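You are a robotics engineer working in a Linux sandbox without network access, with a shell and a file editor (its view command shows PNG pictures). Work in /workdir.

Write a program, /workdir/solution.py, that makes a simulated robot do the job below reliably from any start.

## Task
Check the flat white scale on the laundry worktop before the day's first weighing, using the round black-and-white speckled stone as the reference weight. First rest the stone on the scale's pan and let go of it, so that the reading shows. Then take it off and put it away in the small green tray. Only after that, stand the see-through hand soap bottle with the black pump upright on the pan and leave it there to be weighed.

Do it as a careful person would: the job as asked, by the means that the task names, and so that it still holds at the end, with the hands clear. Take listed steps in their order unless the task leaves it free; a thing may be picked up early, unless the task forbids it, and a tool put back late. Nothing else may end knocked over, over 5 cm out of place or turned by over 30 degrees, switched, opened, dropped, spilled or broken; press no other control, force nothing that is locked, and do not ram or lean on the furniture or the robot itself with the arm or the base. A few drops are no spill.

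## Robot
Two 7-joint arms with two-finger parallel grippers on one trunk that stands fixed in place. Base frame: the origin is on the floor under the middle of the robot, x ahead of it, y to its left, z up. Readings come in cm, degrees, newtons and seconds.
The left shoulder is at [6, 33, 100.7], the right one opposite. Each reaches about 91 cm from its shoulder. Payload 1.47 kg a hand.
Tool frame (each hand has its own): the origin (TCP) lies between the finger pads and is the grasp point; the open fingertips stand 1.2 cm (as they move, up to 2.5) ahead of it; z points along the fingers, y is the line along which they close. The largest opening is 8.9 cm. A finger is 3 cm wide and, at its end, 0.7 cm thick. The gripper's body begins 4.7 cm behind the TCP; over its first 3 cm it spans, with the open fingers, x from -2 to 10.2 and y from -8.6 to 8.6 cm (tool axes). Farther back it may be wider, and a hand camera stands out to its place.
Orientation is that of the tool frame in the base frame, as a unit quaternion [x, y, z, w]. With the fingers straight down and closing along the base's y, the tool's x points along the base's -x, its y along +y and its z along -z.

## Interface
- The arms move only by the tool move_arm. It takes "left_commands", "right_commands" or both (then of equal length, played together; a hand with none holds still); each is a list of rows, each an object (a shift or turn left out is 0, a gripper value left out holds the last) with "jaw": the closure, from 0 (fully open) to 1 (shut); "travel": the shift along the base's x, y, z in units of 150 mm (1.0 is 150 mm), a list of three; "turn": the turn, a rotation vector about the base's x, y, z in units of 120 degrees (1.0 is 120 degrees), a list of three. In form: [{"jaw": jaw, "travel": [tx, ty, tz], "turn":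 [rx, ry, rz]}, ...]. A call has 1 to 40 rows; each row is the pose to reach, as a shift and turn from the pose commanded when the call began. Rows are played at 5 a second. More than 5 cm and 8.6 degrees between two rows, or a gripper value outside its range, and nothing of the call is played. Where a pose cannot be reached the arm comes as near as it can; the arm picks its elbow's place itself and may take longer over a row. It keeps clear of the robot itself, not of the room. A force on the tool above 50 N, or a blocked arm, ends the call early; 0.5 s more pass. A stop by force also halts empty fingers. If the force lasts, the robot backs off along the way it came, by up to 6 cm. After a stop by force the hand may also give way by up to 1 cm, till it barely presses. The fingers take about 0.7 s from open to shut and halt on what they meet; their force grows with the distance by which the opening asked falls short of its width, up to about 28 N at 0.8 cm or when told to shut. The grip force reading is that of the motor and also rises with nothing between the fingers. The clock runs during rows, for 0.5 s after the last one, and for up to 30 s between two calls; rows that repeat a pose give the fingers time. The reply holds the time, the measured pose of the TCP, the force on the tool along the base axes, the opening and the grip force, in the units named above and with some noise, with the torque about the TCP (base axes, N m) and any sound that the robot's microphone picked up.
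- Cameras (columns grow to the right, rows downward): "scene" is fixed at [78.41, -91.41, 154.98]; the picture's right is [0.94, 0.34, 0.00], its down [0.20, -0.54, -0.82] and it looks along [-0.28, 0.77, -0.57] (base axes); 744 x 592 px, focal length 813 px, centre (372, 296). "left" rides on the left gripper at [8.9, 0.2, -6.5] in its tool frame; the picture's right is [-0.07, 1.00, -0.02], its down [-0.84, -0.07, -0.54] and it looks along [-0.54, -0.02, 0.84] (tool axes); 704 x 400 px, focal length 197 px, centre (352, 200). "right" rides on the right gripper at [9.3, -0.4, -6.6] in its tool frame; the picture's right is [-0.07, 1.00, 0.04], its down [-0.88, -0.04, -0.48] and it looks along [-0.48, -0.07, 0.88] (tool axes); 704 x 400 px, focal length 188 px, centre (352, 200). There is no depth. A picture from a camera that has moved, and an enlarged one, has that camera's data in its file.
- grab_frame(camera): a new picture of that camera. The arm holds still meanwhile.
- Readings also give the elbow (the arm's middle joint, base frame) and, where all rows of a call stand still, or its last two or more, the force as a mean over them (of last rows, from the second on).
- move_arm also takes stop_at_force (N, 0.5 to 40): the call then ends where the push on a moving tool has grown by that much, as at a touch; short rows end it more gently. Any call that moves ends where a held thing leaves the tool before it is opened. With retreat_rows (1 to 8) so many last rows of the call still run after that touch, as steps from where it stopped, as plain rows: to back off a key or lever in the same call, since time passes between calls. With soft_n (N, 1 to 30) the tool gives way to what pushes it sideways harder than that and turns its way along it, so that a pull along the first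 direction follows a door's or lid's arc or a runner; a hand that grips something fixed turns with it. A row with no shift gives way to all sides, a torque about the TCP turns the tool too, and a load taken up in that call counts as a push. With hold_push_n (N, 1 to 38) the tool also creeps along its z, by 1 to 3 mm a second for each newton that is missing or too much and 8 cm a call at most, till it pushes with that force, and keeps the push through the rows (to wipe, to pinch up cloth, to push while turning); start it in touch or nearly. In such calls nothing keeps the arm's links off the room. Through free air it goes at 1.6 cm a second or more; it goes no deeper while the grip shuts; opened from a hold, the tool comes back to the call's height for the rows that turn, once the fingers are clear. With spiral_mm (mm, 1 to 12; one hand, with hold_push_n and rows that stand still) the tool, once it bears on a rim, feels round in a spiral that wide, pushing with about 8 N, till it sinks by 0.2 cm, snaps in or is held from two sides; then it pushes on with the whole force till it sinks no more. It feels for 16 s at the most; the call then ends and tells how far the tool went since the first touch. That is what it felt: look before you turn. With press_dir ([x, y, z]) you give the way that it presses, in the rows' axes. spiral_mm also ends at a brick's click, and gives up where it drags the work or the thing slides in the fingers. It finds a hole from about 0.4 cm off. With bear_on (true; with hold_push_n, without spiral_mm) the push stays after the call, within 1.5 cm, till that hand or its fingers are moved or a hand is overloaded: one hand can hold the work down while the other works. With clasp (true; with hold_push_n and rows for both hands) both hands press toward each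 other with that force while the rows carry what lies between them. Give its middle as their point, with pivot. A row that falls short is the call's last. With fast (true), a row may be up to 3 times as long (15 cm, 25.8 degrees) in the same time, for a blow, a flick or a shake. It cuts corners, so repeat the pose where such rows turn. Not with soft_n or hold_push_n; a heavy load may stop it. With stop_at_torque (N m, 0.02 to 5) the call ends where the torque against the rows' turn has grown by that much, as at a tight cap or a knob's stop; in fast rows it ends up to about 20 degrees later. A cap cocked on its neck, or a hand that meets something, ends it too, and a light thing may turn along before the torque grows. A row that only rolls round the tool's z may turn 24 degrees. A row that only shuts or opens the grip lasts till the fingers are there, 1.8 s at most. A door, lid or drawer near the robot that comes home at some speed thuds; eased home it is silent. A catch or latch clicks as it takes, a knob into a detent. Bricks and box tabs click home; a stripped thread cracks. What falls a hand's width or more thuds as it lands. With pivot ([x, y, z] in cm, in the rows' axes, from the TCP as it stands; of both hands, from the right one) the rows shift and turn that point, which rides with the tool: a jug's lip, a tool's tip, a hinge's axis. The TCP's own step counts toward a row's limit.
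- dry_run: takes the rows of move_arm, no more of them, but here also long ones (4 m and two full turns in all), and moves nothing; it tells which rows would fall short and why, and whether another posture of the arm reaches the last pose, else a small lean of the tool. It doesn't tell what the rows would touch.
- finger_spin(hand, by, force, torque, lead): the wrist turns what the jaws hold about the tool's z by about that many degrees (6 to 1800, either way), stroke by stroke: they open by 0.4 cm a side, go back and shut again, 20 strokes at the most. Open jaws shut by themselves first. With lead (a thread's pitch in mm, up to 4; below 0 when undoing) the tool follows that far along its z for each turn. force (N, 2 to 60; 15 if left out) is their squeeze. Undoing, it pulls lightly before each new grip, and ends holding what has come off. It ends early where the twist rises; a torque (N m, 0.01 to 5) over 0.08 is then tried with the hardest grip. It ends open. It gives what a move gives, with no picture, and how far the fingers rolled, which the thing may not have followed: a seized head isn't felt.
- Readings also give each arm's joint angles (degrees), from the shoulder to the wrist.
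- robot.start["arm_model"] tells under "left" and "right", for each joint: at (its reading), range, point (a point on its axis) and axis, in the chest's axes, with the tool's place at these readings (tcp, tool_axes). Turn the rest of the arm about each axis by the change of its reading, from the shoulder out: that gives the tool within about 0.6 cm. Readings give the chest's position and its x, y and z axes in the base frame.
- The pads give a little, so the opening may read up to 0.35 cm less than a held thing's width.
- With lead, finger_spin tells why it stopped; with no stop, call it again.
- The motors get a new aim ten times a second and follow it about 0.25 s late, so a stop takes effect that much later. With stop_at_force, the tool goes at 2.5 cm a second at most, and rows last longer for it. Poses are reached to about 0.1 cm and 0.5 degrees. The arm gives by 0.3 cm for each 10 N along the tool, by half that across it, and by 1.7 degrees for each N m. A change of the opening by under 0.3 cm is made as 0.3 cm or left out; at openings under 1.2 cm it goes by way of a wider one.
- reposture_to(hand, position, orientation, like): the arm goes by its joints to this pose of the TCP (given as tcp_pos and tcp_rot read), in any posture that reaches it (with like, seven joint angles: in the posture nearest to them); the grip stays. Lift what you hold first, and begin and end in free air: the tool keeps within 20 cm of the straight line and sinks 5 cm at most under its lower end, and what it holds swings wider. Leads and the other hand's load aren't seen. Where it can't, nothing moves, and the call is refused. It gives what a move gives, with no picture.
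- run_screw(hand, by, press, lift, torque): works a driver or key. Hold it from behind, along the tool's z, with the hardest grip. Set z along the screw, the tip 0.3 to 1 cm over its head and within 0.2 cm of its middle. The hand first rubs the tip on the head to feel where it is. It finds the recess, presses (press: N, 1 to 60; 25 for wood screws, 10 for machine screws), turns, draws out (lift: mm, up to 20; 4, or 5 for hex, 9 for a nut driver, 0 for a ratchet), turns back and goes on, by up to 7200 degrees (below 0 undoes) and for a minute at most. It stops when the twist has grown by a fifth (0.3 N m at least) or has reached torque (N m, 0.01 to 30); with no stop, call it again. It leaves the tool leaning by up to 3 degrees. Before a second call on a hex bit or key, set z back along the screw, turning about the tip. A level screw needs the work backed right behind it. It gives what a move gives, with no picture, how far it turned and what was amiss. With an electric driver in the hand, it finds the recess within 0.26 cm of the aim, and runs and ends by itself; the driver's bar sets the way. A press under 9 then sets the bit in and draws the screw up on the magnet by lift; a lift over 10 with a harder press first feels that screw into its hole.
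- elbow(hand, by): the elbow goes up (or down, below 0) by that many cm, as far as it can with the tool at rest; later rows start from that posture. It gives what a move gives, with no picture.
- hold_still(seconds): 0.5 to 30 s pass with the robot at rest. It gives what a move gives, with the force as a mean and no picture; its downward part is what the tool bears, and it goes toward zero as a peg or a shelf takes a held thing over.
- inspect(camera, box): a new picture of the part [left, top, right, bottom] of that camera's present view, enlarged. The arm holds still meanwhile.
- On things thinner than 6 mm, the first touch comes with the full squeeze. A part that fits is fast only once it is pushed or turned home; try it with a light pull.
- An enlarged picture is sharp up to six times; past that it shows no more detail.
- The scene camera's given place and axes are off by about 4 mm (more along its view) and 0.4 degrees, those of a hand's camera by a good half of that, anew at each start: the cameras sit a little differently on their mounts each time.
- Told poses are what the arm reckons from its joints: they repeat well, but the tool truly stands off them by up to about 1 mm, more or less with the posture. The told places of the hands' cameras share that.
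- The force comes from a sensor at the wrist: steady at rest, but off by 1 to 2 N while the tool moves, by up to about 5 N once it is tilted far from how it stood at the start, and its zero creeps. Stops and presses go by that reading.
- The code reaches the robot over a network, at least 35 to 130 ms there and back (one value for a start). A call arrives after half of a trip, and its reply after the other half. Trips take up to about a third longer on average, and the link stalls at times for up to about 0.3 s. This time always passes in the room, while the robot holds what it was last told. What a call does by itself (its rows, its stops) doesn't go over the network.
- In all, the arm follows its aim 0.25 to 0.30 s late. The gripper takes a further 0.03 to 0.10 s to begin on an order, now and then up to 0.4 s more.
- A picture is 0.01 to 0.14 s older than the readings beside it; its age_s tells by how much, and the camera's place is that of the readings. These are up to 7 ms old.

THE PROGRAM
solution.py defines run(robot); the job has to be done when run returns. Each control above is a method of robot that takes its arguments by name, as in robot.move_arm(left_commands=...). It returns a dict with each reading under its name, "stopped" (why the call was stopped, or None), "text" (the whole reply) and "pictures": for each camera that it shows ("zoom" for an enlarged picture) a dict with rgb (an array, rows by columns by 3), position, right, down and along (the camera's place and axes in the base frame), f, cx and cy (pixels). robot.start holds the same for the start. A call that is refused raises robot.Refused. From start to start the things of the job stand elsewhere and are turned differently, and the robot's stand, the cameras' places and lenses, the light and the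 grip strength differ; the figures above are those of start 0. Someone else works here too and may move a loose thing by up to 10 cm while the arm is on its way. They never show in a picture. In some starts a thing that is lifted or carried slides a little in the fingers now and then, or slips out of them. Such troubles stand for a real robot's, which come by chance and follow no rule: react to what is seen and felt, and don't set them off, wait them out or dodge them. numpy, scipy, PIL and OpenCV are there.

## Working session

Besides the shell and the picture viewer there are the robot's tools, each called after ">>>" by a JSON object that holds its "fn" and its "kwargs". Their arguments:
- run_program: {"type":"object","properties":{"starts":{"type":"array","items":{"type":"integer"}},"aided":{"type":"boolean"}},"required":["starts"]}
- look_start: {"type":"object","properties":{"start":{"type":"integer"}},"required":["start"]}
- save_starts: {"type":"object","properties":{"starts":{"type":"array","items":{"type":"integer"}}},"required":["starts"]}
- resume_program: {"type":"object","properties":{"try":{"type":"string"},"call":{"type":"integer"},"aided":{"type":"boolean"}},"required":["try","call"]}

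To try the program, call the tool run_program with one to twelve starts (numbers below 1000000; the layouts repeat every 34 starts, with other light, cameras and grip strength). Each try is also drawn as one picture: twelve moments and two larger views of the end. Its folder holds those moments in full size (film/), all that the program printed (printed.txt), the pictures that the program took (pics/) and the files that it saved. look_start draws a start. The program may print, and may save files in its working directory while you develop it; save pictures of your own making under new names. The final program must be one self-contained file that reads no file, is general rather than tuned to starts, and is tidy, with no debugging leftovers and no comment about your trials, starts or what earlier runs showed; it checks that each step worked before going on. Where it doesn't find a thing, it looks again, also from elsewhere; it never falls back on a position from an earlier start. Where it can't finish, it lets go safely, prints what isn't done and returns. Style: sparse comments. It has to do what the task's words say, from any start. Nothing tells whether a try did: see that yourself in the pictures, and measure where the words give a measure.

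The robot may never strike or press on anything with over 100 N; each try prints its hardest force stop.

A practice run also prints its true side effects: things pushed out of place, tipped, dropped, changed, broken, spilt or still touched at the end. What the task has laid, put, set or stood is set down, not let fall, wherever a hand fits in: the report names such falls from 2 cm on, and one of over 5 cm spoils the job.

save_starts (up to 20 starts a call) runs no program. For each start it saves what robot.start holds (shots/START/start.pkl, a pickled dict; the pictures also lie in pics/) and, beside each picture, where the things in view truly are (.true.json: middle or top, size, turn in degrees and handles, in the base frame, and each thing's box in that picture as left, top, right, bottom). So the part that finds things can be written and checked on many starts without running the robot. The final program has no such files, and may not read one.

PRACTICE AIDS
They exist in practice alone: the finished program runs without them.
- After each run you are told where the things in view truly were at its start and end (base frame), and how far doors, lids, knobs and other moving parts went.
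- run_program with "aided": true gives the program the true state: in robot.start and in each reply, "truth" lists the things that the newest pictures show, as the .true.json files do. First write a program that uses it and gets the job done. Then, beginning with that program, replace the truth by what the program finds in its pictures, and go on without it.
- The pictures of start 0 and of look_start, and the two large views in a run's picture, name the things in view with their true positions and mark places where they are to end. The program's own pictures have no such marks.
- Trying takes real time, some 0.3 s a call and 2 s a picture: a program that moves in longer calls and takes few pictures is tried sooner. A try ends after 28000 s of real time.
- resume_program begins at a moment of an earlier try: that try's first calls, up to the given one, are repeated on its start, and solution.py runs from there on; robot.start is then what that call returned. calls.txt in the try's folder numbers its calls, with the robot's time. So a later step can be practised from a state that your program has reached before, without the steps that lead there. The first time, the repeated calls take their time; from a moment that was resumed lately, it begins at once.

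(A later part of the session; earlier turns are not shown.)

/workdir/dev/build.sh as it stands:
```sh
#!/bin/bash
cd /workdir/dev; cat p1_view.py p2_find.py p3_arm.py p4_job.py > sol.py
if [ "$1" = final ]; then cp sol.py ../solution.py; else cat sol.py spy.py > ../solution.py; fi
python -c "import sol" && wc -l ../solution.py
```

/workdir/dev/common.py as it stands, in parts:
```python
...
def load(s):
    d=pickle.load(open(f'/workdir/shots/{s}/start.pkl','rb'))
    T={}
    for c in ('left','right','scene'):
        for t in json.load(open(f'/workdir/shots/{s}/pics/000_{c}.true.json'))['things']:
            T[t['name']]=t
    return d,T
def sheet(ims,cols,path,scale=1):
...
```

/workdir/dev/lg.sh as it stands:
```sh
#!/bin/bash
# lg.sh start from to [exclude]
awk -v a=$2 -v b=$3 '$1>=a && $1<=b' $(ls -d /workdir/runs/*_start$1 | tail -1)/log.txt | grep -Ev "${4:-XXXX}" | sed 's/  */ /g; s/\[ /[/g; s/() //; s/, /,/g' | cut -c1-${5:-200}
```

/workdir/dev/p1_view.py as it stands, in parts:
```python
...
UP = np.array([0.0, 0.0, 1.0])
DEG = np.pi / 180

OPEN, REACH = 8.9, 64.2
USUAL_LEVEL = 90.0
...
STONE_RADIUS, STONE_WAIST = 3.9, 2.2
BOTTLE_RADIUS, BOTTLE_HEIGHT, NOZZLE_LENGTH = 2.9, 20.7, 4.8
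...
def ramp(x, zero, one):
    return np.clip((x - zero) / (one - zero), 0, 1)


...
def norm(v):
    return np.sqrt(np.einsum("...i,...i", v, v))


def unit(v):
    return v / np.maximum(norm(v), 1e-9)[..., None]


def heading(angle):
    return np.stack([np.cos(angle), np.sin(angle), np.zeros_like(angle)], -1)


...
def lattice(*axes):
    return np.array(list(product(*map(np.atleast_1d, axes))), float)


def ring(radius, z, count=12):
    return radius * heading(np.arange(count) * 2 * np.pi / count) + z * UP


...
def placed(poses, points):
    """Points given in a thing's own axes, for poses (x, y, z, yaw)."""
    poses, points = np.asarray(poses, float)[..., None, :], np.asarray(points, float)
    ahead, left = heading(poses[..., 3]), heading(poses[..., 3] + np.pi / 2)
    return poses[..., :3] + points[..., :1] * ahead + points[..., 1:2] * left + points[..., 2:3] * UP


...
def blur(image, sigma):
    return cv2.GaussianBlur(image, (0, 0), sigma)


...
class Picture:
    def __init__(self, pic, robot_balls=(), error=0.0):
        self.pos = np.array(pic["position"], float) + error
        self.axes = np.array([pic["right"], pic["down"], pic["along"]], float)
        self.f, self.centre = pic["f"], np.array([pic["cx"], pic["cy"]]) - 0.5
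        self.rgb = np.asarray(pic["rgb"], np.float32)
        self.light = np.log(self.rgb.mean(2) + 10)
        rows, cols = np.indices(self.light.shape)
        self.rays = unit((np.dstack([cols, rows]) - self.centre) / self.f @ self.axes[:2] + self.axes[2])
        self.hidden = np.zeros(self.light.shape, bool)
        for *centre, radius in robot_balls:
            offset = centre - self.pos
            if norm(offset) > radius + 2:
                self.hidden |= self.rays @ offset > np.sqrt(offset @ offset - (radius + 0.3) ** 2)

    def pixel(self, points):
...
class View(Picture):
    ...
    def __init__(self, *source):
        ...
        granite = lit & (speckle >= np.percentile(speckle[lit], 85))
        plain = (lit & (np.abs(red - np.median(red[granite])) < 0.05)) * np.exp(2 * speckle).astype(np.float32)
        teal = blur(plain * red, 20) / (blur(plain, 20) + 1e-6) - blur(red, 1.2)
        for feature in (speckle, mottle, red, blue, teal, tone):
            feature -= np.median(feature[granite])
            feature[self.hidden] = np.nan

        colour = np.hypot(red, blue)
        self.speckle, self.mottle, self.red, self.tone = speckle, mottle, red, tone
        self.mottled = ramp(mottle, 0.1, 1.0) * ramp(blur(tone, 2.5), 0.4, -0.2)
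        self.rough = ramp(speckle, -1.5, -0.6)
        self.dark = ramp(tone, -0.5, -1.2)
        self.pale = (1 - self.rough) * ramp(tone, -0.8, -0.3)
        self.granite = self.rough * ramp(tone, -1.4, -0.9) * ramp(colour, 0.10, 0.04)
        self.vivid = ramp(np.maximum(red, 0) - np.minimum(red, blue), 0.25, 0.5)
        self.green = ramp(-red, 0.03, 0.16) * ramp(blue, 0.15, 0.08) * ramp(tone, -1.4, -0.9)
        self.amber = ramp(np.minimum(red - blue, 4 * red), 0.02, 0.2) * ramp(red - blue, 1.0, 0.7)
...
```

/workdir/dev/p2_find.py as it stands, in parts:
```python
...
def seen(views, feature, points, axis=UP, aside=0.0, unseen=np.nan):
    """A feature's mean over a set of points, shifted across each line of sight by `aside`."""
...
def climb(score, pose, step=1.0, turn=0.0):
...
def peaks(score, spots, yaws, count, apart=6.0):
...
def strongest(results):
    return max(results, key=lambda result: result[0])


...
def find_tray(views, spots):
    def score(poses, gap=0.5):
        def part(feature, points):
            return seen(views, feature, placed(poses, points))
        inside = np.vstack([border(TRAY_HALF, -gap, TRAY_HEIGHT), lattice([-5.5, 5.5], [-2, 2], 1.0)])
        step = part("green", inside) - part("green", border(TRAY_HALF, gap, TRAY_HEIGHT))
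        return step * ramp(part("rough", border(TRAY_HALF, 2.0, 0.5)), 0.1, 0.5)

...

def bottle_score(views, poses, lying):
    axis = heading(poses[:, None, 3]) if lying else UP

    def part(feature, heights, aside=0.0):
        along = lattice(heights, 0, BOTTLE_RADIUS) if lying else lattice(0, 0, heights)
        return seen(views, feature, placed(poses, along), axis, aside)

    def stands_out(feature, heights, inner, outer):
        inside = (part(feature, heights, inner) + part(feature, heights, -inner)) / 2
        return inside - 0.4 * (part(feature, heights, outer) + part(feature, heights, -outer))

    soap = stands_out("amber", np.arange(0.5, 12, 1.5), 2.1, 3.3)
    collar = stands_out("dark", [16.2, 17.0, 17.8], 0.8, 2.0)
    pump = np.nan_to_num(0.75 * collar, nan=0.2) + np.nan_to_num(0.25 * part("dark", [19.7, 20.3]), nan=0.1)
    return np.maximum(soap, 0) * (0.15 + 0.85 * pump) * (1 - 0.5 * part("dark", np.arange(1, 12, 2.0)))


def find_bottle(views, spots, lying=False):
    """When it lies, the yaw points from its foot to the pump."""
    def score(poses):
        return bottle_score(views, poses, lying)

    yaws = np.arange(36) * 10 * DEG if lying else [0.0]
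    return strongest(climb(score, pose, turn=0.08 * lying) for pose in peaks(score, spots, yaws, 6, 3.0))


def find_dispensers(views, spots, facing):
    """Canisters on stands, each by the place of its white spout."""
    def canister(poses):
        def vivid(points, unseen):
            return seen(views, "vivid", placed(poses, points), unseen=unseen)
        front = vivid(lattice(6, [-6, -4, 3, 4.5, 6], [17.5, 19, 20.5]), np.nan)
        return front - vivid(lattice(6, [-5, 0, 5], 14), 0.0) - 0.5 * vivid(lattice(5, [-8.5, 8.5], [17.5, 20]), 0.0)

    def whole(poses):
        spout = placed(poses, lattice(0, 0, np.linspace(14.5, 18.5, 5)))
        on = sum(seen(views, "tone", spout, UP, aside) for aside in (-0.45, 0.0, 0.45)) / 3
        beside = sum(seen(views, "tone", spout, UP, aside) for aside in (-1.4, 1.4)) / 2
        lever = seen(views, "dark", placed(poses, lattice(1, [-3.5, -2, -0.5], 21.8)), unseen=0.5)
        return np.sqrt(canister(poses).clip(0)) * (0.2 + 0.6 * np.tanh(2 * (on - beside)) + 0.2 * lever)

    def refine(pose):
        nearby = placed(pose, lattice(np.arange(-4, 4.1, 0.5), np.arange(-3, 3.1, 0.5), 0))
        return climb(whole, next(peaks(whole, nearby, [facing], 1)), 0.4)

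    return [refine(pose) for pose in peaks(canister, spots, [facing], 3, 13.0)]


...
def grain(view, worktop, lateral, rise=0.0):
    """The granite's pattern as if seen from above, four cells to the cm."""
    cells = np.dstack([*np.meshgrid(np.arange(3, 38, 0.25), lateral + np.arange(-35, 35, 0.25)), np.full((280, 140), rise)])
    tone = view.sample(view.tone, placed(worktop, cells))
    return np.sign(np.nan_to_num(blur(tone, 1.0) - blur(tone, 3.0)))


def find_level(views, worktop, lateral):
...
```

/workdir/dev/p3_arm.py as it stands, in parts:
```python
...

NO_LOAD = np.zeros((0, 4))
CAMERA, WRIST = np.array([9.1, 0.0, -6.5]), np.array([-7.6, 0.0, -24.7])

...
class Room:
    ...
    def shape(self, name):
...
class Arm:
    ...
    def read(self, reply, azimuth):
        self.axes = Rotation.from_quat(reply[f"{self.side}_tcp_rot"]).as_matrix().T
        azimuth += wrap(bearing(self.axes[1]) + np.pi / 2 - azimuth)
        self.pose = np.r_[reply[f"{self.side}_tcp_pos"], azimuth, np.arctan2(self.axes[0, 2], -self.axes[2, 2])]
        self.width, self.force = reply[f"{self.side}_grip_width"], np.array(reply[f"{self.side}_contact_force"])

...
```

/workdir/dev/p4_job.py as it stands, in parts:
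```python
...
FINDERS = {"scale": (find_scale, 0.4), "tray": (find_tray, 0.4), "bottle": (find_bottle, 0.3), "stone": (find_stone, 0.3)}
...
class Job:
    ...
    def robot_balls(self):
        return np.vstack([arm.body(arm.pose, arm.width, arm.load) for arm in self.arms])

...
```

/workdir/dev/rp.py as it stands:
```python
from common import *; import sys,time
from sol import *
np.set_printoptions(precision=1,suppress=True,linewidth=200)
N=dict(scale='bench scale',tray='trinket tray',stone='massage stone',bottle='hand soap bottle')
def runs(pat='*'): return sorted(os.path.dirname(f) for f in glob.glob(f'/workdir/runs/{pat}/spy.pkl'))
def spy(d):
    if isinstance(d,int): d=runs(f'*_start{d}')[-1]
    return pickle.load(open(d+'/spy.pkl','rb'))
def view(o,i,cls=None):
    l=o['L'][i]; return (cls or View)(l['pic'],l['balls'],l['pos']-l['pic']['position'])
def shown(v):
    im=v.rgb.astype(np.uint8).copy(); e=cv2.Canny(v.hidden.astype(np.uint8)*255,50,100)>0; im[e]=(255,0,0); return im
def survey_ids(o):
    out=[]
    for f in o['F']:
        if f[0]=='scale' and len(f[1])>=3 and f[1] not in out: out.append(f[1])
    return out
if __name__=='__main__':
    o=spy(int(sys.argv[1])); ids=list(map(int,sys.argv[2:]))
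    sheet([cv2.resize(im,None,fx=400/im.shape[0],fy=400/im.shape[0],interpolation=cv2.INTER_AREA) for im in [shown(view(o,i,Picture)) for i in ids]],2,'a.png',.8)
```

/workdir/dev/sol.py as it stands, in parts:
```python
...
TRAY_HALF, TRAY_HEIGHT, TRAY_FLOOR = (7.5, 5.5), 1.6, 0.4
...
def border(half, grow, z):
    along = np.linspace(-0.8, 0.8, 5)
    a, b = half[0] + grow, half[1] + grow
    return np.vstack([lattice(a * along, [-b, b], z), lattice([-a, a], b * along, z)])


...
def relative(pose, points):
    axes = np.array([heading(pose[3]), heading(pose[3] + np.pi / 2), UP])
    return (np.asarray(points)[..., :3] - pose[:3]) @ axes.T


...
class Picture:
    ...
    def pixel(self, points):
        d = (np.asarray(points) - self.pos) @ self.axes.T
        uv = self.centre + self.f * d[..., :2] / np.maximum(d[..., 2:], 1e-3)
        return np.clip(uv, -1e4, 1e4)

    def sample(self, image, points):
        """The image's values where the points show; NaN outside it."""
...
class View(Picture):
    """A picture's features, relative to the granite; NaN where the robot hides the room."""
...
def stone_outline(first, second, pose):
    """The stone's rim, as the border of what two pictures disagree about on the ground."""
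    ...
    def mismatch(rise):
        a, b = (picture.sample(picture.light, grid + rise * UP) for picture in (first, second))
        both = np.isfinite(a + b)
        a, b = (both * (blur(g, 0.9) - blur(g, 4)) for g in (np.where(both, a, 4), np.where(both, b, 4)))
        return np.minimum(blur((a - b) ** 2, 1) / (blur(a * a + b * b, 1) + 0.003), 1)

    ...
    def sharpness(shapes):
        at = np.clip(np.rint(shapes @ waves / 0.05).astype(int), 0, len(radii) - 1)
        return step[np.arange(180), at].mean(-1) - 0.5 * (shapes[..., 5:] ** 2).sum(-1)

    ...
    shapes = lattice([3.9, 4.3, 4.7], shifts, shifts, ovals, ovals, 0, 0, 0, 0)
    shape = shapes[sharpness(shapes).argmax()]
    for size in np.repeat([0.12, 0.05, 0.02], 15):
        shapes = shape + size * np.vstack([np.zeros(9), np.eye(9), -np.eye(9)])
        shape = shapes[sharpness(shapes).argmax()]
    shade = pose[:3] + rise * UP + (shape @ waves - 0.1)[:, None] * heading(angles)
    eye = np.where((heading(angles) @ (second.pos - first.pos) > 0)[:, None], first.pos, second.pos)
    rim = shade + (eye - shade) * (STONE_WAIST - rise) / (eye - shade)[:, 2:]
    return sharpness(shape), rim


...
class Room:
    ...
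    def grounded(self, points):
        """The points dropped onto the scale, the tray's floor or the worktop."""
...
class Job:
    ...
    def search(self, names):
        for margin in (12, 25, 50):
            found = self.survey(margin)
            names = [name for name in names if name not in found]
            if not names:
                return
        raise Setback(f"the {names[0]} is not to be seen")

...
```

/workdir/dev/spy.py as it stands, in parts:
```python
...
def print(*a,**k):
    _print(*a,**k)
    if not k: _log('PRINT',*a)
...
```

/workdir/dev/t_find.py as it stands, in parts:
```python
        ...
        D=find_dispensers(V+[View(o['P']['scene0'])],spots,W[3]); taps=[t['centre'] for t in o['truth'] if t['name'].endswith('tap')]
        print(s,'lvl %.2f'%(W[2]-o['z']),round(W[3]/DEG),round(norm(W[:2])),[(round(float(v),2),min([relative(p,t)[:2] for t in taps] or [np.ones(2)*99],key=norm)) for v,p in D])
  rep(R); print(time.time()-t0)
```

View /workdir/dev/a.png

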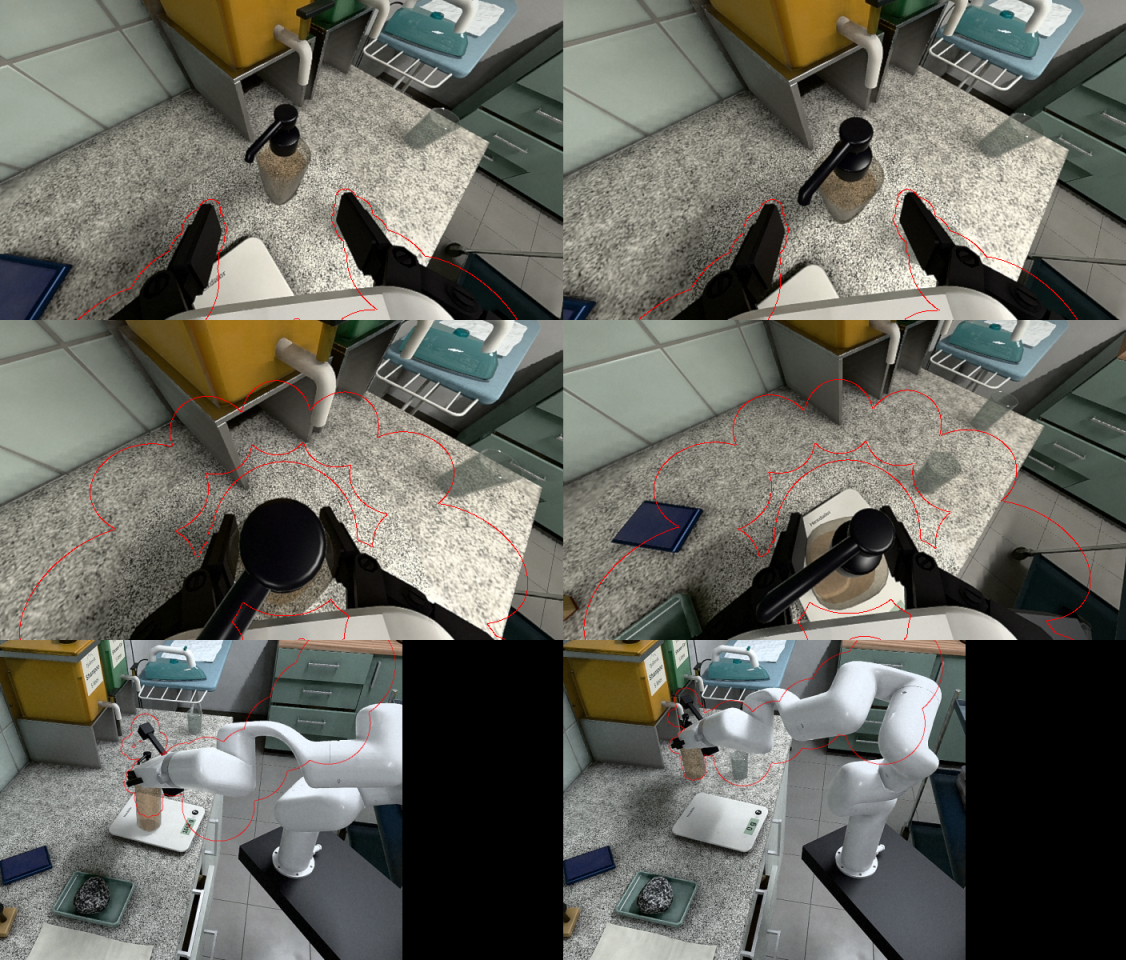

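```bash
cd /workdir/dev && python - <<'EOF'
s=open('p2_find.py').read()
a=s.index("def bottle_score"); b=s.index("def find_dispensers")
s=s[:a]+'''def find_bottle(views, spots, lying=False):
    """When it lies, the yaw points from its foot to the pump."""
    def part(poses, feature, points, aside=0.0, unseen=np.nan):
        if lying:
            points = points[:, ::-1] + BOTTLE_RADIUS * UP
        return seen(views, feature, placed(poses, points), heading(poses[:, None, 3]) if lying else UP, aside, unseen)

    def flanks(poses, feature, heights, radius):
        return sum(part(poses, feature, lattice(0, 0, heights), aside) for aside in (-radius, radius)) / 2

    def score(poses):
        body, neck = np.arange(0.5, 12, 1.5), [16.2, 17.0, 17.8]
        soap = flanks(poses, "amber", body, 2.1) - 0.8 * flanks(poses, "amber", body, 3.3)
        collar = np.nan_to_num(flanks(poses, "dark", neck, 0.8) - 0.8 * flanks(poses, "dark", neck, 2.0), nan=0.25)
        pump = 0.75 * collar + 0.25 * part(poses, "dark", lattice(0, 0, [19.7, 20.3]), unseen=0.4)
        return np.maximum(soap, 0) * (0.15 + 0.85 * pump) * (1 - 0.5 * part(poses, "dark", lattice(0, 0, body)))

    def fit(poses):
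        rims = np.vstack([ring(1.3, 15.9, 24), ring(1.3, 18.0, 12), ring(1.05, 20.6, 24)])
        return part(poses, "dark", rims, unseen=0.0) + 0.4 * score(poses)

    yaws = np.arange(36) * 10 * DEG if lying else [0.0]
    value, pose = strongest(climb(score, pose, turn=0.08 * lying) for pose in peaks(score, spots, yaws, 6, 3.0))
    return value, climb(fit, pose, 0.4)[1]


'''+s[b:]
open('p2_find.py','w').write(s)
s=open('p1_view.py').read()
s=s.replace('''        self.hidden = np.zeros(self.light.shape, bool)
        for *centre, radius in robot_balls:
            offset = centre - self.pos
            if norm(offset) > radius + 2:
                self.hidden |= self.rays @ offset > np.sqrt(offset @ offset - (radius + 0.3) ** 2)
''','''        offsets, radii = robot_balls[:, :3] - self.pos, robot_balls[:, 3] + 0.3
        cones = np.where(norm(offsets) > radii + 1.7, np.sqrt(np.abs(norm(offsets) ** 2 - radii ** 2)), np.inf)
        coarse = (self.rays[1::3, 1::3] @ offsets.T > cones).any(-1)
        self.hidden = cv2.resize(np.uint8(coarse), self.light.shape[::-1]) > 0
''').replace("robot_balls=(), error=0.0","robot_balls=NO_BALLS, error=0.0").replace("DEG = np.pi / 180\n","DEG = np.pi / 180\nNO_BALLS = np.zeros((0, 4))\n")
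open('p1_view.py','w').write(s)
for f in ('p3_arm.py','p4_job.py'):
    s=open(f).read().replace("NO_LOAD = np.zeros((0, 4))\n","").replace("NO_LOAD","NO_BALLS"); open(f,'w').write(s)
EOF
./build.sh; cat > t_re.py <<'EOF'
# t_re.py thing pattern... : rerun logged finds
from rp import *
name=sys.argv[1]; R={}
for d in sum([runs(p+'*') for p in sys.argv[2:]],[]):
    o=spy(d); C={}; s=int(d.split('start')[-1]); last=None
    for n,ids,spots,a,v0,p0 in o['F']:
        if n!=name or a: continue
        l=o['L'][ids[0]]; ctx=[b for b in l['by'] if b in ('survey','locate','pick','put','approach')]; ctx=(ctx[-1] if ctx else 'start')+str(min(len(ids),3))
        t=o['L'][ids[-1]]['T'].get(N[name])
        if not t or t['tilt']>3: continue
        V=[view(o,i) for i in ids]; v,p=FINDERS[name][0](V,spots); e=(p[:3]-t['centre'])*(1-UP)
        if ctx[:4] in('pick','appr') and last==ids[0]-1: ctx+='near'
        last=ids[0]; fw=unit(np.cross(UP,V[0].axes[0]))
        R.setdefault(ctx,[]).append((s,ids[0],v,e@fw,np.cross(fw,e)[2],p[2]-t['foot_top_z'][0]))
np.set_printoptions(precision=2)
for k,r in R.items():
    r=np.array(r); ok=r[:,2]>=FINDERS[name][1]; E=np.hypot(r[:,3],r[:,4])
    print(k,len(r),'score',np.percentile(r[:,2],[0,10,50]),'low',(~ok).sum(),'fw %.2f±%.2f lat %.2f±%.2f'%(r[ok,3].mean(),r[ok,3].std(),r[ok,4].mean(),r[ok,4].std()),'worst',[(int(x[0]),int(x[1]),round(float(x[2]),2),round(float(e),1)) for x,e in sorted(zip(r[ok],E[ok]),key=lambda z:-z[1])[:3]],'lowest',[(int(x[0]),int(x[1])) for x in r[np.argsort(r[:,2])[:3]]])
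EOF
python t_re.py bottle 014; python t_re.py stone 014; python t_re.py tray 014;  python t_re.py scale 014
```

```text
1064 ../solution.py
start1 6 score [0.82 0.86 0.95] low 0 fw 1.44±1.73 lat 0.60±0.33 worst [(3, 0, 0.98, 4.6), (4, 0, 0.91, 2.6), (2, 0, 0.99, 2.0)] lowest [(5, 0), (6, 0), (4, 0)]
survey3 14 score [0.64 0.7  0.82] low 0 fw 0.26±0.23 lat 0.06±0.30 worst [(3, 3, 0.75, 0.7), (3, 33, 0.78, 0.5), (7, 33, 0.81, 0.5)] lowest [(7, 3), (5, 3), (3, 3)]
locate2 26 score [0.   0.45 0.88] low 2 fw -0.02±0.98 lat 0.40±0.86 worst [(4, 27, 0.38, 5.2), (2, 31, 0.55, 2.4), (3, 8, 0.99, 1.6)] lowest [(4, 37), (3, 31), (4, 27)]
put2 24 score [0.03 0.06 0.9 ] low 6 fw -0.02±0.59 lat 0.01±1.16 worst [(2, 29, 0.45, 4.7), (7, 27, 0.91, 1.0), (6, 35, 0.89, 1.0)] lowest [(2, 27), (4, 35), (3, 27)]
locate1 28 score [0.63 0.73 0.84] low 0 fw 0.81±0.37 lat -0.02±0.15 worst [(7, 50, 0.63, 2.0), (3, 54, 0.83, 1.3), (3, 46, 0.83, 1.2)] lowest [(7, 50), (4, 52), (3, 66)]
pick1 22 score [0.49 0.53 0.65] low 0 fw 0.57±0.22 lat -0.05±0.10 worst [(5, 76, 0.67, 1.1), (5, 44, 0.68, 1.0), (5, 56, 0.65, 1.0)] lowest [(4, 56), (4, 46), (3, 48)]
pick1near 22 score [0.6  0.61 0.65] low 0 fw -0.36±0.24 lat 0.11±0.25 worst [(7, 41, 0.96, 0.9), (3, 41, 0.64, 0.7), (3, 57, 0.6, 0.6)] lowest [(3, 53), (3, 57), (3, 61)]
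start1 6 score [0.68 0.7  0.75] low 0 fw -0.24±1.10 lat 0.60±0.20 worst [(6, 0, 0.78, 2.3), (3, 0, 0.73, 1.5), (4, 0, 0.68, 1.0)] lowest [(4, 0), (7, 0), (3, 0)]
survey3 14 score [0.29 0.42 0.62] low 1 fw -0.82±4.80 lat 3.87±13.86 worst [(6, 46, 0.54, 54.6), (5, 33, 0.46, 2.4), (3, 33, 0.42, 1.7)] lowest [(6, 41), (3, 33), (2, 33)]
locate1 26 score [0.53 0.63 0.82] low 0 fw 0.03±0.33 lat -0.06±0.36 worst [(6, 39, 0.53, 1.1), (7, 18, 0.83, 0.7), (4, 14, 0.98, 0.7)] lowest [(6, 39), (4, 27), (3, 18)]
pick1 12 score [0.66 0.68 0.82] low 0 fw 0.13±0.32 lat -0.10±0.27 worst [(3, 12, 0.68, 0.8), (2, 12, 0.83, 0.7), (4, 31, 0.69, 0.5)] lowest [(2, 25), (3, 12), (4, 31)]
pick1near 12 score [0.61 0.67 0.81] low 0 fw 0.01±0.33 lat -0.20±0.34 worst [(3, 26, 0.81, 0.7), (2, 13, 0.81, 0.7), (3, 13, 0.7, 0.7)] lowest [(4, 32), (2, 26), (7, 13)]
locate2 28 score [0.29 0.39 0.53] low 1 fw -0.86±1.65 lat 0.88±10.70 worst [(6, 60, 0.31, 55.6), (3, 46, 0.42, 2.8), (3, 38, 0.43, 2.7)] lowest [(6, 52), (6, 60), (3, 66)]
put2 12 score [0.32 0.42 0.55] low 0 fw -1.15±2.43 lat 9.63±20.28 worst [(6, 58, 0.43, 55.3), (6, 56, 0.42, 55.0), (7, 46, 0.66, 2.8)] lowest [(2, 44), (2, 42), (6, 56)]
start1 6 score [0.7  0.72 0.8 ] low 0 fw -0.19±0.99 lat 0.50±0.62 worst [(7, 0, 0.75, 2.4), (6, 0, 0.83, 1.4), (4, 0, 0.91, 1.2)] lowest [(5, 0), (7, 0), (3, 0)]
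survey3 14 score [0.68 0.73 0.79] low 0 fw -0.06±0.16 lat -0.03±0.15 worst [(2, 33, 0.84, 0.4), (5, 33, 0.73, 0.4), (4, 8, 0.85, 0.3)] lowest [(3, 33), (3, 3), (5, 33)]
locate2 54 score [0.43 0.48 0.69] low 0 fw 0.09±0.46 lat -0.07±0.77 worst [(3, 21, 0.76, 2.9), (3, 18, 0.76, 2.9), (3, 8, 0.64, 1.7)] lowest [(7, 42), (7, 38), (3, 38)]
put2 36 score [0.56 0.6  0.84] low 0 fw 0.22±0.59 lat 0.18±0.80 worst [(3, 27, 0.7, 2.9), (3, 16, 0.76, 2.9), (3, 29, 0.61, 2.6)] lowest [(7, 48), (7, 46), (3, 14)]
survey3 14 score [0.27 0.78 0.85] low 1 fw 0.10±0.12 lat 0.08±0.23 worst [(4, 8, 0.88, 0.6), (4, 39, 0.92, 0.4), (2, 3, 0.84, 0.3)] lowest [(4, 3), (6, 46), (6, 3)]
locate2 54 score [0.53 0.68 0.8 ] low 0 fw 0.05±0.16 lat 0.02±0.24 worst [(4, 37, 0.84, 0.7), (2, 31, 0.53, 0.6), (3, 8, 0.67, 0.6)] lowest [(2, 31), (3, 8), (7, 38)]
put2 36 score [0.24 0.53 0.75] low 1 fw 0.23±0.43 lat 0.05±0.37 worst [(3, 29, 0.5, 1.8), (3, 14, 0.5, 1.7), (2, 29, 0.43, 1.3)] lowest [(6, 56), (2, 29), (3, 14)]
start1 4 score [0.49 0.54 0.8 ] low 0 fw 0.13±1.19 lat 0.60±0.31 worst [(4, 0, 0.95, 1.8), (7, 0, 0.49, 1.5), (6, 0, 0.65, 1.1)] lowest [(7, 0), (6, 0), (5, 0)]
```

```bash
cd /workdir/dev && cat >> rp.py <<'EOF'
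def crop(v,centre,rad,pts=(),size=330,img=None):
    c=v.pixel(np.array(centre,float)); h=v.f*rad/((np.array(centre)-v.pos)@v.axes[2]); k=size/(2*h)
    M=np.array([[k,0,size/2-k*c[0]],[0,k,size/2-k*c[1]]])
    src=np.uint8(255*(v.rgb/255)**.7) if img is None else np.dstack([np.uint8(np.nan_to_num(img)*255)]*3)
    im=cv2.warpAffine(src,M,(size,size),flags=cv2.INTER_CUBIC)
    for P,col in pts:
        for u in v.pixel(P): cv2.circle(im,tuple(int(round(x)) for x in M@[*u,1]),1,col,-1)
    return im
def tpose(o,i,name):
    t=o['L'][i]['T'][N[name]]; return np.r_[t['centre'][:2],t['foot_top_z'][0],t['yaw']*DEG]
EOF
cat > t_ov.py <<'EOF'
from rp import *
ims=[]
for s,i in ((5,38),(5,41),(7,50),(3,54)):
    o=spy(s); v=view(o,i); p=tpose(o,i,'bottle')
    ims.append(crop(v,p[:3]+14*UP,7,[(placed(p,np.vstack([ring(1.3,15.9,24),ring(1.3,18,24),ring(1.05,20.6,24)])),(255,0,0)),(placed(p,np.vstack([ring(2.9,0,24),ring(2.9,11.5,24)])),(0,255,0))]))
for s,i,n in ((3,9,'tray'),(6,41,'stone')):
    o=spy(s); v=view(o,i); p=tpose(o,i,n); pts=[(placed(p,border(TRAY_HALF,0,1.6)),(255,0,0)),(placed(p,border(TRAY_HALF,0,0)),(0,0,255))] if n=='tray' else []
    ims+=[crop(v,p[:3],11,pts),crop(v,p[:3],11,pts,img=v.green if n=='tray' else v.mottled)]
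sheet(ims,4,'a.png')
EOF
python t_ov.py; ./lg.sh 4 0 40 'route|tray|bottle|stone' 110| sed 's/ F .*//' | tail -12;  ./lg.sh 6 110 130 'route|tray|bottle|move|scale' 110
```

```text
 0.0 find scale [0] 0.95 [39.8 -54.3 90. 311.8] err [-0.31,-1.78,-0.9]
 5.6 move l 17 [29.3 46.5 121.7]
 10.6 move r 22 [29.8 -43. 119. ]
 14.2 move r 13 [10.7 -70.5 118.6]
 16.6 move r 6 [21.1 -61.5 118.8]
 21.7 move r 19 [41.9 -32.1 118.6]
 24.1 move r 6 [51.9 -20.3 118.6]
 24.1 find scale [3,4,5,6] 0.27 [39.4 -55.5 91. 31.4] err [-0.72,-3.0,0.1]
 28.2 move r 5 [61.9 -13.9 119.6]
 30.7 move r 6 [49.3 -26.6 119.6]
 33.2 move r 6 [40.1 -38.5 119.5]
 38.1 move r 18 [16.2 -66.1 119.7]
113.0 find stone [41,42,43,44] 0.29 [89.5 28.6 90.1 0. ] err [18.34,14.6,-0.4]
126.8 find stone [46,47,48,49,50] 0.54 [57.9 67. 90.3 0. ] err [-13.28,52.96,-0.2]
```

View /workdir/dev/a.png

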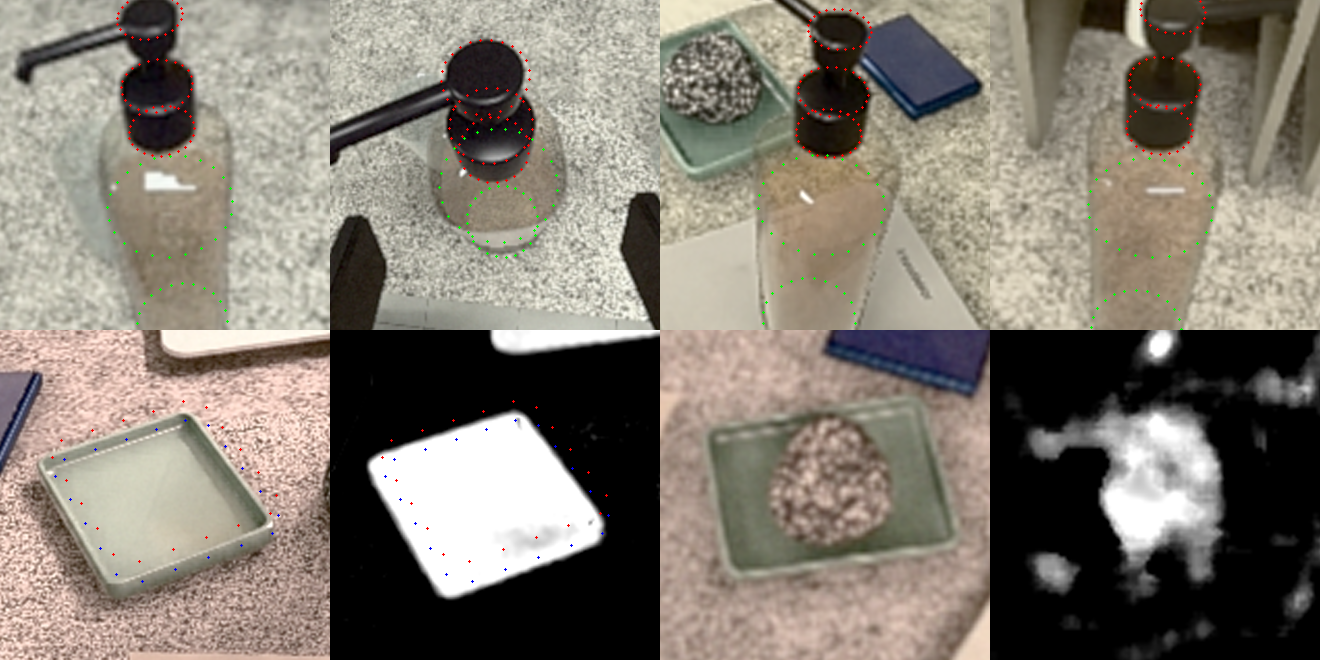

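```bash
cd /workdir/dev && python - <<'EOF'
s=open('p2_find.py').read()
a=s.index("    def fit(poses):"); b=s.index("    yaws = np.arange(36)")
s=s[:a]+'''    def fit(poses):
        inner, outer = (np.vstack([ring(1.3 + grow, 15.9 - grow, 24), ring(1.0 + grow, 20.6 + grow, 24)])
                        for grow in (-0.1, 0.15))
        return part(poses, "dark", inner, unseen=0.0) - 0.8 * part(poses, "dark", outer, unseen=0.0) + 0.15 * score(poses)

'''+s[b:]
s=s.replace("    return value, climb(fit, pose, 0.4)[1]","    nearby = pose[:3] + lattice(np.arange(-2, 2.1, 0.2), np.arange(-2, 2.1, 0.2), 0)\n    return value, climb(fit, next(peaks(fit, nearby, pose[3:], 1)), 0.1)[1]")
s=s.replace('''        inside = np.vstack([border(TRAY_HALF, -gap, TRAY_HEIGHT), lattice([-5.5, 5.5], [-2, 2], 1.0)])
        step = part("green", inside) - part("green", border(TRAY_HALF, gap, TRAY_HEIGHT))
''','''        inner, outer = (np.vstack([border(TRAY_HALF, grow, z) for z in (0.3, TRAY_HEIGHT)]) for grow in (-gap, gap))
        step = part("green", np.vstack([inner, lattice([-5.5, 5.5], [-3, -1, 1, 3], 1.0)])) - part("green", outer)
''')
open('p2_find.py','w').write(s)
EOF
./build.sh; python t_re.py bottle 014 | cut -c1-150; cat > t_sc.py <<'EOF'
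from rp import *
for d in sum([runs(p+'*') for p in sys.argv[1:]],[]):
  o=spy(d); s=int(d.split('start')[-1])
  for ids in survey_ids(o):
    V=[view(o,i) for i in ids]; W=o['room']['worktop'].copy(); T=o['L'][ids[-1]]['T']; z=T['trinket tray']['foot_top_z'][0]
    lat=relative(W,T['bench scale']['centre'])[1]; W[2]=90; W[2]=find_level(V,W,lat)
    l=o['L'][ids[-1]+1]; sc=View(l['pic'],l['balls'])
    pattern = sum(grain(v, W, lat) for v in V)
    m = cv2.matchTemplate(pattern, grain(sc, W, lat)[18:-18, 18:-18], cv2.TM_CCORR); _,b,_,at=cv2.minMaxLoc(m)
    def ag(a,c): return max((float((grain(a,W,lat,r)*grain(c,W,lat,r)).sum()),round(W[2]+r-z,2)) for r in np.arange(-1,1,.05))
    print(s,'lvl %.2f'%(W[2]-z),'scene %.1f'%(b/m.std()),np.subtract(at,18)/4,' '.join('%d:%.2f(%d)'%(*ag(a,c),norm(a.pos-c.pos)) for a,c in zip(V,V[1:])))
EOF
python t_sc.py 014
```

```text
1066 ../solution.py
start1 6 score [0.82 0.86 0.95] low 0 fw 1.09±1.71 lat 0.56±0.34 worst [(3, 0, 0.98, 4.0), (4, 0, 0.91, 2.5), (2, 0, 0.99, 1.6)] lowest [(5, 0), (6, 0
survey3 14 score [0.64 0.7  0.82] low 0 fw 0.12±0.11 lat 0.04±0.10 worst [(4, 8, 0.82, 0.3), (3, 3, 0.75, 0.3), (3, 33, 0.78, 0.2)] lowest [(7, 3), (5
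locate2 26 score [0.   0.45 0.88] low 2 fw 0.19±0.95 lat 0.37±0.97 worst [(4, 27, 0.38, 4.6), (2, 31, 0.55, 4.4), (3, 21, 0.52, 1.2)] lowest [(4, 37),
put2 24 score [0.03 0.06 0.9 ] low 6 fw 0.04±0.71 lat -0.28±1.37 worst [(2, 29, 0.45, 6.3), (2, 16, 0.39, 1.2), (6, 22, 0.9, 0.6)] lowest [(2, 27), (4
locate1 28 score [0.63 0.73 0.84] low 0 fw 0.04±0.32 lat -0.01±0.10 worst [(7, 50, 0.63, 1.5), (6, 52, 0.9, 0.6), (6, 60, 0.79, 0.3)] lowest [(7, 50),
pick1 22 score [0.49 0.53 0.65] low 0 fw -0.06±0.08 lat -0.01±0.08 worst [(6, 54, 0.65, 0.3), (4, 46, 0.51, 0.2), (7, 44, 0.67, 0.2)] lowest [(4, 56),
pick1near 22 score [0.6  0.61 0.65] low 0 fw -0.03±0.11 lat 0.02±0.08 worst [(6, 55, 0.82, 0.3), (4, 47, 0.65, 0.3), (4, 57, 0.81, 0.2)] lowest [(3, 5
2 lvl 0.15 scene 11.0 [0.  0.2] 17971:0.15(22) 21454:-0.05(16) 20805:0.20(22)
2 lvl 0.25 scene 10.1 [-0.2  0. ] 19692:-0.20(21) 21174:0.40(15) 19196:0.25(21)
3 lvl 0.00 scene 6.9 [0.  3.8] 17626:-0.20(19) 19218:0.25(27) 19548:-0.25(20)
3 lvl 0.00 scene 7.6 [0.  2.8] 15572:-0.10(19) 16490:0.10(24) 16036:0.00(24)
4 lvl 0.00 scene 10.7 [-0.5  0.8] 20638:0.10(14) 14553:0.10(35) 19522:-0.40(15)
4 lvl 0.00 scene 10.8 [-0.5  0.8] 14673:-0.35(18) 18927:-0.40(15) 15143:0.15(36) 16869:0.05(15)
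4 lvl 0.40 scene 10.7 [-0.5  0.5] 14977:0.05(10) 18630:0.05(14) 12064:0.45(35)
5 lvl 0.00 scene 7.8 [ 0.2 -0.5] 19186:0.00(26) 21302:0.05(26) 16261:-0.05(22)
5 lvl 0.05 scene 8.7 [ 0.2 -0.5] 18693:-0.05(21) 20665:0.15(18) 18922:0.05(29)
6 lvl -0.05 scene 6.4 [0.5 1. ] 13735:0.05(22) 15211:-0.05(15) 15402:-0.25(16)
6 lvl 0.10 scene 7.2 [0.5 1. ] 15164:-0.30(17) 13429:-0.15(15) 13962:0.25(25)
6 lvl 0.25 scene 8.0 [0.5 1.2] 15263:0.25(26) 15355:-0.05(16) 14022:0.40(17) 9034:0.10(15)
7 lvl 0.15 scene 9.6 [0.8 1. ] 21345:0.10(22) 23103:0.20(15) 17663:0.00(17)
7 lvl 0.10 scene 10.5 [0.8 0.8] 18196:0.10(16) 22507:0.00(14) 20363:0.10(24)
```

```bash
cd /workdir/dev && cat > t_fk.py <<'EOF'
from rp import *; import re
d,_=load(0); R=[]
for f in sum([sorted(glob.glob(f'/workdir/runs/{p}*/log.txt')) for p in sys.argv[1:]],[]):
    for l in open(f):
        m=re.search(r'move (.) .* q \[([^\]]*)\]',l)
        if not m: continue
        M=d['arm_model']['left' if m[1]=='l' else 'right']; q=np.array(m[2].split(),float)
        P=np.array(M['point']+[M['tcp']]); A=np.array(M['axis']+M['tool_axes'])
        for i,c in enumerate((q-M['at'])*DEG):
            t=Rotation.from_rotvec(A[i]*c); P[i:]=P[i]+t.apply(P[i:]-P[i]); A[i:]=t.apply(A[i:])
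        P-=P[0]; ax=A[7:]; fl=P[7]-24.7*ax[2]
        w0=P[7]+np.array([-7.6,0,-24.7])@ax; w1=fl+7.6*unit(ax[2]*(fl@ax[2])-fl)
        span=w1; along=np.clip(norm(span)/2-172/norm(span),-29,29); e=along*unit(span)+np.sqrt(29.8**2-along**2)*unit(UP-unit(span)*unit(span)[2])
        R.append((norm(w0-P[4]),norm(w1-P[4]),(w1-P[4])[2],norm(e-P[3]),(e-P[3])[2],norm(P[4]),norm(w1),q[3],q[5]))
R=np.array(R); print(np.percentile(R,[0,5,50,95,100],axis=0)); print(np.percentile(R[R[:,5]>45],[0,5,50,95,100],axis=0))
EOF
python t_fk.py 013 014
cat > t_st.py <<'EOF'
from rp import *
import sol,inspect
src=inspect.getsource(sol.stone_outline).replace("return sharpness(shape), rim","return sharpness(shape), rim, rise, mismatch(rise)"); exec(src)
np.set_printoptions(precision=2); ims=[]; R=[]
for d in sum([runs(p+'*') for p in sys.argv[1:]],[]):
  o=spy(d); s=int(d.split('start')[-1])
  for n,ids,p,a,v0,p0 in o['F']:
    if n!='rim': continue
    A,B=[view(o,i,Picture) for i in ids]; t=tpose(o,ids[1],'stone'); v,rim,rise,mm=stone_outline(A,B,p); l=relative(t,rim); w=np.ptp(l@heading(np.arange(18)*10*DEG).T,axis=0)
    c=(l.max(0)+l.min(0))/2; R.append([s,ids[0],v,p[2]-t[2],p[2]+rise-t[2],c[0],c[1],w.min(),w.max(),t[2]-o['room']['worktop'][2]>1])
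    if v<.55 or norm(c[:2])>.4: ims+=[crop(A,p[:3],9,[(rim,(255,0,0))],260),cv2.resize(np.uint8(mm[::-1,::-1]*255),(260,260),interpolation=cv2.INTER_AREA)]; print(np.array(R[-1]))
R=np.array(R)
for k in (0,1): r=R[(R[:,-1]==k)&(R[:,2]>.4)][:,2:-1]; print(len(r),r.mean(0),r.std(0),r.min(0),r.max(0),sep='\n')
if ims: sheet(ims[:12],4,'a.png')
EOF
python t_st.py 014
```

```text
[[  0.    0.   -7.4   0.   -0.1  26.8  26.7  61.  -11. ]
 [  0.4   0.1  -4.1   0.4   0.   27.8  27.7  73.1  -2. ]
 [  5.1   1.3  -0.3   3.9   0.4  41.9  40.6 123.   40. ]
 [  9.9   6.6   0.5  27.1   9.2  58.8  58.6 153.   70.9]
 [ 14.5   9.3   1.8  42.8  20.6  61.4  61.3 155.  113. ]]
[[  0.1   0.   -5.1   0.   -0.1  45.2  42.7  61.   -3. ]
 [  0.5   0.1  -4.1   0.2  -0.1  47.2  44.9  67.   21.1]
 [  4.1   1.3  -0.1   1.7   0.1  52.2  51.8  96.   48. ]
 [ 10.1   7.4   0.1   9.2   2.2  60.2  60.  110.  103.8]
 [ 14.5   9.3   0.4  14.8   3.6  61.4  61.3 115.  113. ]]
[ 6.   10.    0.23 -0.15 -0.63 -0.48  1.02  5.97  7.42  0.  ]
[ 6.   14.    0.21 -0.15 -0.75 -0.44  1.36  6.15  8.32  0.  ]
6
[ 0.77  0.03 -0.21 -0.03 -0.09  7.14  8.47]
[0.07 0.1  0.24 0.08 0.06 0.11 0.09]
[ 0.61 -0.15 -0.69 -0.15 -0.2   6.97  8.39]
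[ 0.82  0.15  0.09  0.11 -0.01  7.26  8.66]
6
[ 0.81  0.03 -0.1  -0.1  -0.07  7.41  8.63]
[0.05 0.1  0.14 0.22 0.08 0.07 0.24]
[ 0.75 -0.15 -0.33 -0.29 -0.16  7.34  8.24]
[0.87 0.15 0.06 0.29 0.09 7.52 8.89]
```

View /workdir/dev/a.png

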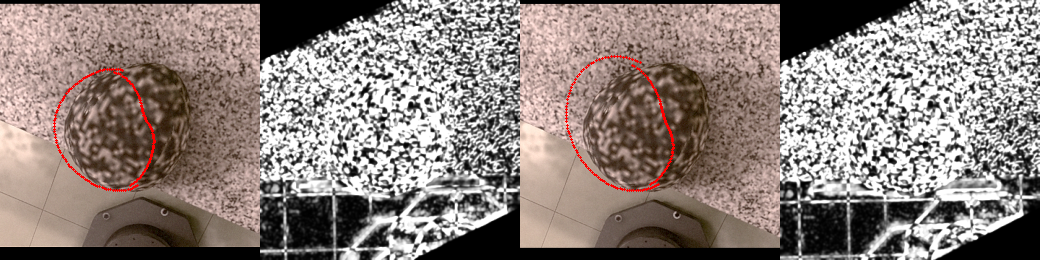

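```bash
cd /workdir/dev && cat > t_sr.py <<'EOF'
from rp import *
def stone2(views, spots):
    def score(poses):
        inside = placed(poses, np.vstack([ring(1.2, 3.2, 6), ring(2.9, 2.6, 16)]))
        around = placed(poses, ring(5.2, STONE_WAIST, 16))
        mottled = seen(views, "mottled", inside) - seen(views, "mottled", around)
        return mottled
    return strongest(climb(score, pose) for pose in peaks(score, spots, [0.0], 4))
def feat(v):
    col=np.hypot(v.red,v.blue)
    v.mottled=ramp(v.mottle,0.0,0.9)*ramp(blur(v.tone,2.5),0.4,-0.2)*ramp(col,.2,.1)*ramp(v.speckle,-1.0,-0.4)
    return v
ims=[]; R=[]
for d in sum([runs(p+'*') for p in sys.argv[1:]],[]):
  o=spy(d); s=int(d.split('start')[-1]); room=Room(None); vars(room).update(o['room'])
  for ids in survey_ids(o)+[[0]]:
    V=[feat(view(o,i)) for i in ids]; t=tpose(o,ids[-1],'stone'); spots=room.grounded(room.spots(t,90,2.)); near=norm(spots[:,:2]-t[:2])<10
    v,p=stone2(V,spots[near]); v2,p2=stone2(V,spots[~near]); R.append((s,len(ids),v,norm(p[:2]-t[:2]),v2))
    k=min(V,key=lambda w:norm(w.pos-p2[:3])); ims.append((v2,crop(k,p2[:3],9,size=160),crop(k,p2[:3],9,size=160,img=k.mottled)))
print(' '.join('%d/%d:%.2f(%.1f)>%.2f'%r for r in R))
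ims.sort(key=lambda x:-x[0]); sheet([i for x in ims[:8] for i in x[1:]],8,'a.png')
EOF
sed -i 's/self.speckle, self.mottle, self.red, self.tone = speckle, mottle, red, tone/self.speckle, self.mottle, self.red, self.tone, self.blue = speckle, mottle, red, tone, blue/' p1_view.py; ./build.sh; python t_sr.py 014
```

```text
1066 ../solution.py
2/4:0.80(0.4)>0.53 2/4:0.82(0.4)>0.38 2/1:0.82(0.1)>0.33 3/4:0.70(0.6)>0.49 3/4:0.74(0.4)>0.48 3/1:0.73(2.4)>0.33 4/4:0.73(0.5)>0.34 4/5:0.85(0.7)>0.32 4/4:0.86(0.8)>0.41 4/1:0.80(1.7)>0.44 5/4:0.71(0.8)>0.61 5/4:0.74(1.3)>0.64 5/1:0.78(1.2)>0.64 6/4:0.84(0.3)>0.47 6/4:0.73(0.3)>0.53 6/5:0.74(0.3)>0.56 6/1:0.75(1.2)>0.49 7/4:0.81(0.5)>0.56 7/4:0.89(0.1)>0.52 7/1:0.88(0.8)>0.53
```

View /workdir/dev/a.png

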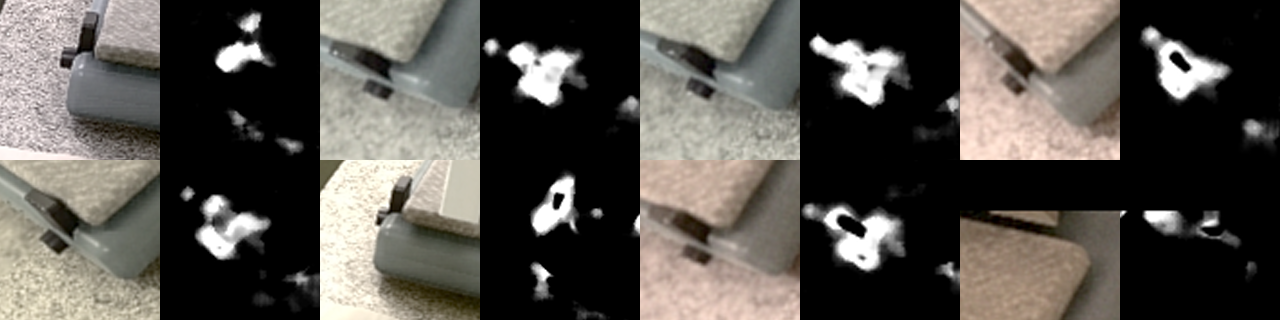

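```bash
cd /workdir/dev && cat > t_sr.py <<'EOF'
from rp import *
def stone2(views, spots):
    def score(poses):
        inside = placed(poses, np.vstack([ring(1.2, 3.2, 6), ring(2.9, 2.6, 16)]))
        around = placed(poses, ring(5.2, STONE_WAIST, 16))
        mottled = seen(views, "mottled", inside) - seen(views, "mottled", around)
        return mottled*ramp(seen(views,'gate',inside),*G)
    return strongest(climb(score, pose) for pose in peaks(score, spots, [0.0], 4))
R={}
for d in sum([runs(p+'*') for p in sys.argv[1:]],[]):
  o=spy(d); s=int(d.split('start')[-1]); room=Room(None); vars(room).update(o['room'])
  close=[f[1] for f in o['F'] if f[0]=='stone' and len(f[1])==1 and f[1]!=[0]]
  for ids in survey_ids(o)+[[0]]+close:
    V=[view(o,i) for i in ids]; t=tpose(o,ids[-1],'stone'); spots=room.grounded(room.spots(t,90,2.)); near=norm(spots[:,:2]-t[:2])<10
    for v in V:
        v.mottled=ramp(v.mottle,0.0,0.9)*ramp(blur(v.tone,2.5),0.4,-0.2)*ramp(np.hypot(v.red,v.blue),.2,.1); v.gate=v.speckle
    G=(-9,-8); out=[]
    for sp in (spots[near],spots[~near]):
        v,p=stone2(V,sp); inside = placed(p[None], np.vstack([ring(1.2, 3.2, 6), ring(2.9, 2.6, 16)]))
        out+=[v,seen(V,'speckle',inside)[0],np.nanmean([np.nanpercentile(w.sample(w.speckle,inside),20) for w in V]),seen(V,'mottle',inside)[0],seen(V,'tone',inside)[0]]
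    R.setdefault('scene' if ids==[0] else 'close' if len(ids)==1 else 'survey',[]).append(out)
np.set_printoptions(precision=2)
for k,r in R.items():
    r=np.array(r); print(k,'true  (score,speckle,p20,mottle,tone)',np.percentile(r[:,:5],[0,50,100],axis=0).tolist().__repr__().replace(' ','') and np.percentile(r[:,:5],[0,50,100],axis=0).ravel()); q=r[r[:,5]>.4]; print('  rivals',len(q),np.percentile(q[:,5:],[0,50,100],axis=0).ravel() if len(q) else '')
EOF
python -W ignore t_sr.py 013 014
```

```text
survey true  (score,speckle,p20,mottle,tone) [ 0.7   0.83  0.67  0.82 -0.78  0.77  0.95  0.77  0.96 -0.42  0.89  1.07  0.96  1.1  -0.31]
  rivals 11 [ 0.41 -0.04 -0.59  0.34 -1.1   0.53  0.3  -0.17  0.62 -0.69  0.64  0.48  0.1   0.76 -0.52]
scene true  (score,speckle,p20,mottle,tone) [ 0.73  0.55  0.46  0.76 -0.9   0.77  0.66  0.52  1.07 -0.75  0.88  0.91  0.71  1.25 -0.44]
  rivals 4 [ 0.44 -0.26 -0.65  0.43 -1.12  0.51 -0.12 -0.54  0.65 -1.01  0.64  0.1  -0.42  0.76 -0.55]
close true  (score,speckle,p20,mottle,tone) [ 0.34  0.04 -0.32  0.52 -1.33  0.73  0.59  0.38  0.79 -0.79  0.98  0.82  0.75  1.09 -0.43]
  rivals 1 [ 0.42 -1.45 -2.58 -0.43 -0.69  0.42 -1.45 -2.58 -0.43 -0.69  0.42 -1.45 -2.58 -0.43 -0.69]
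```

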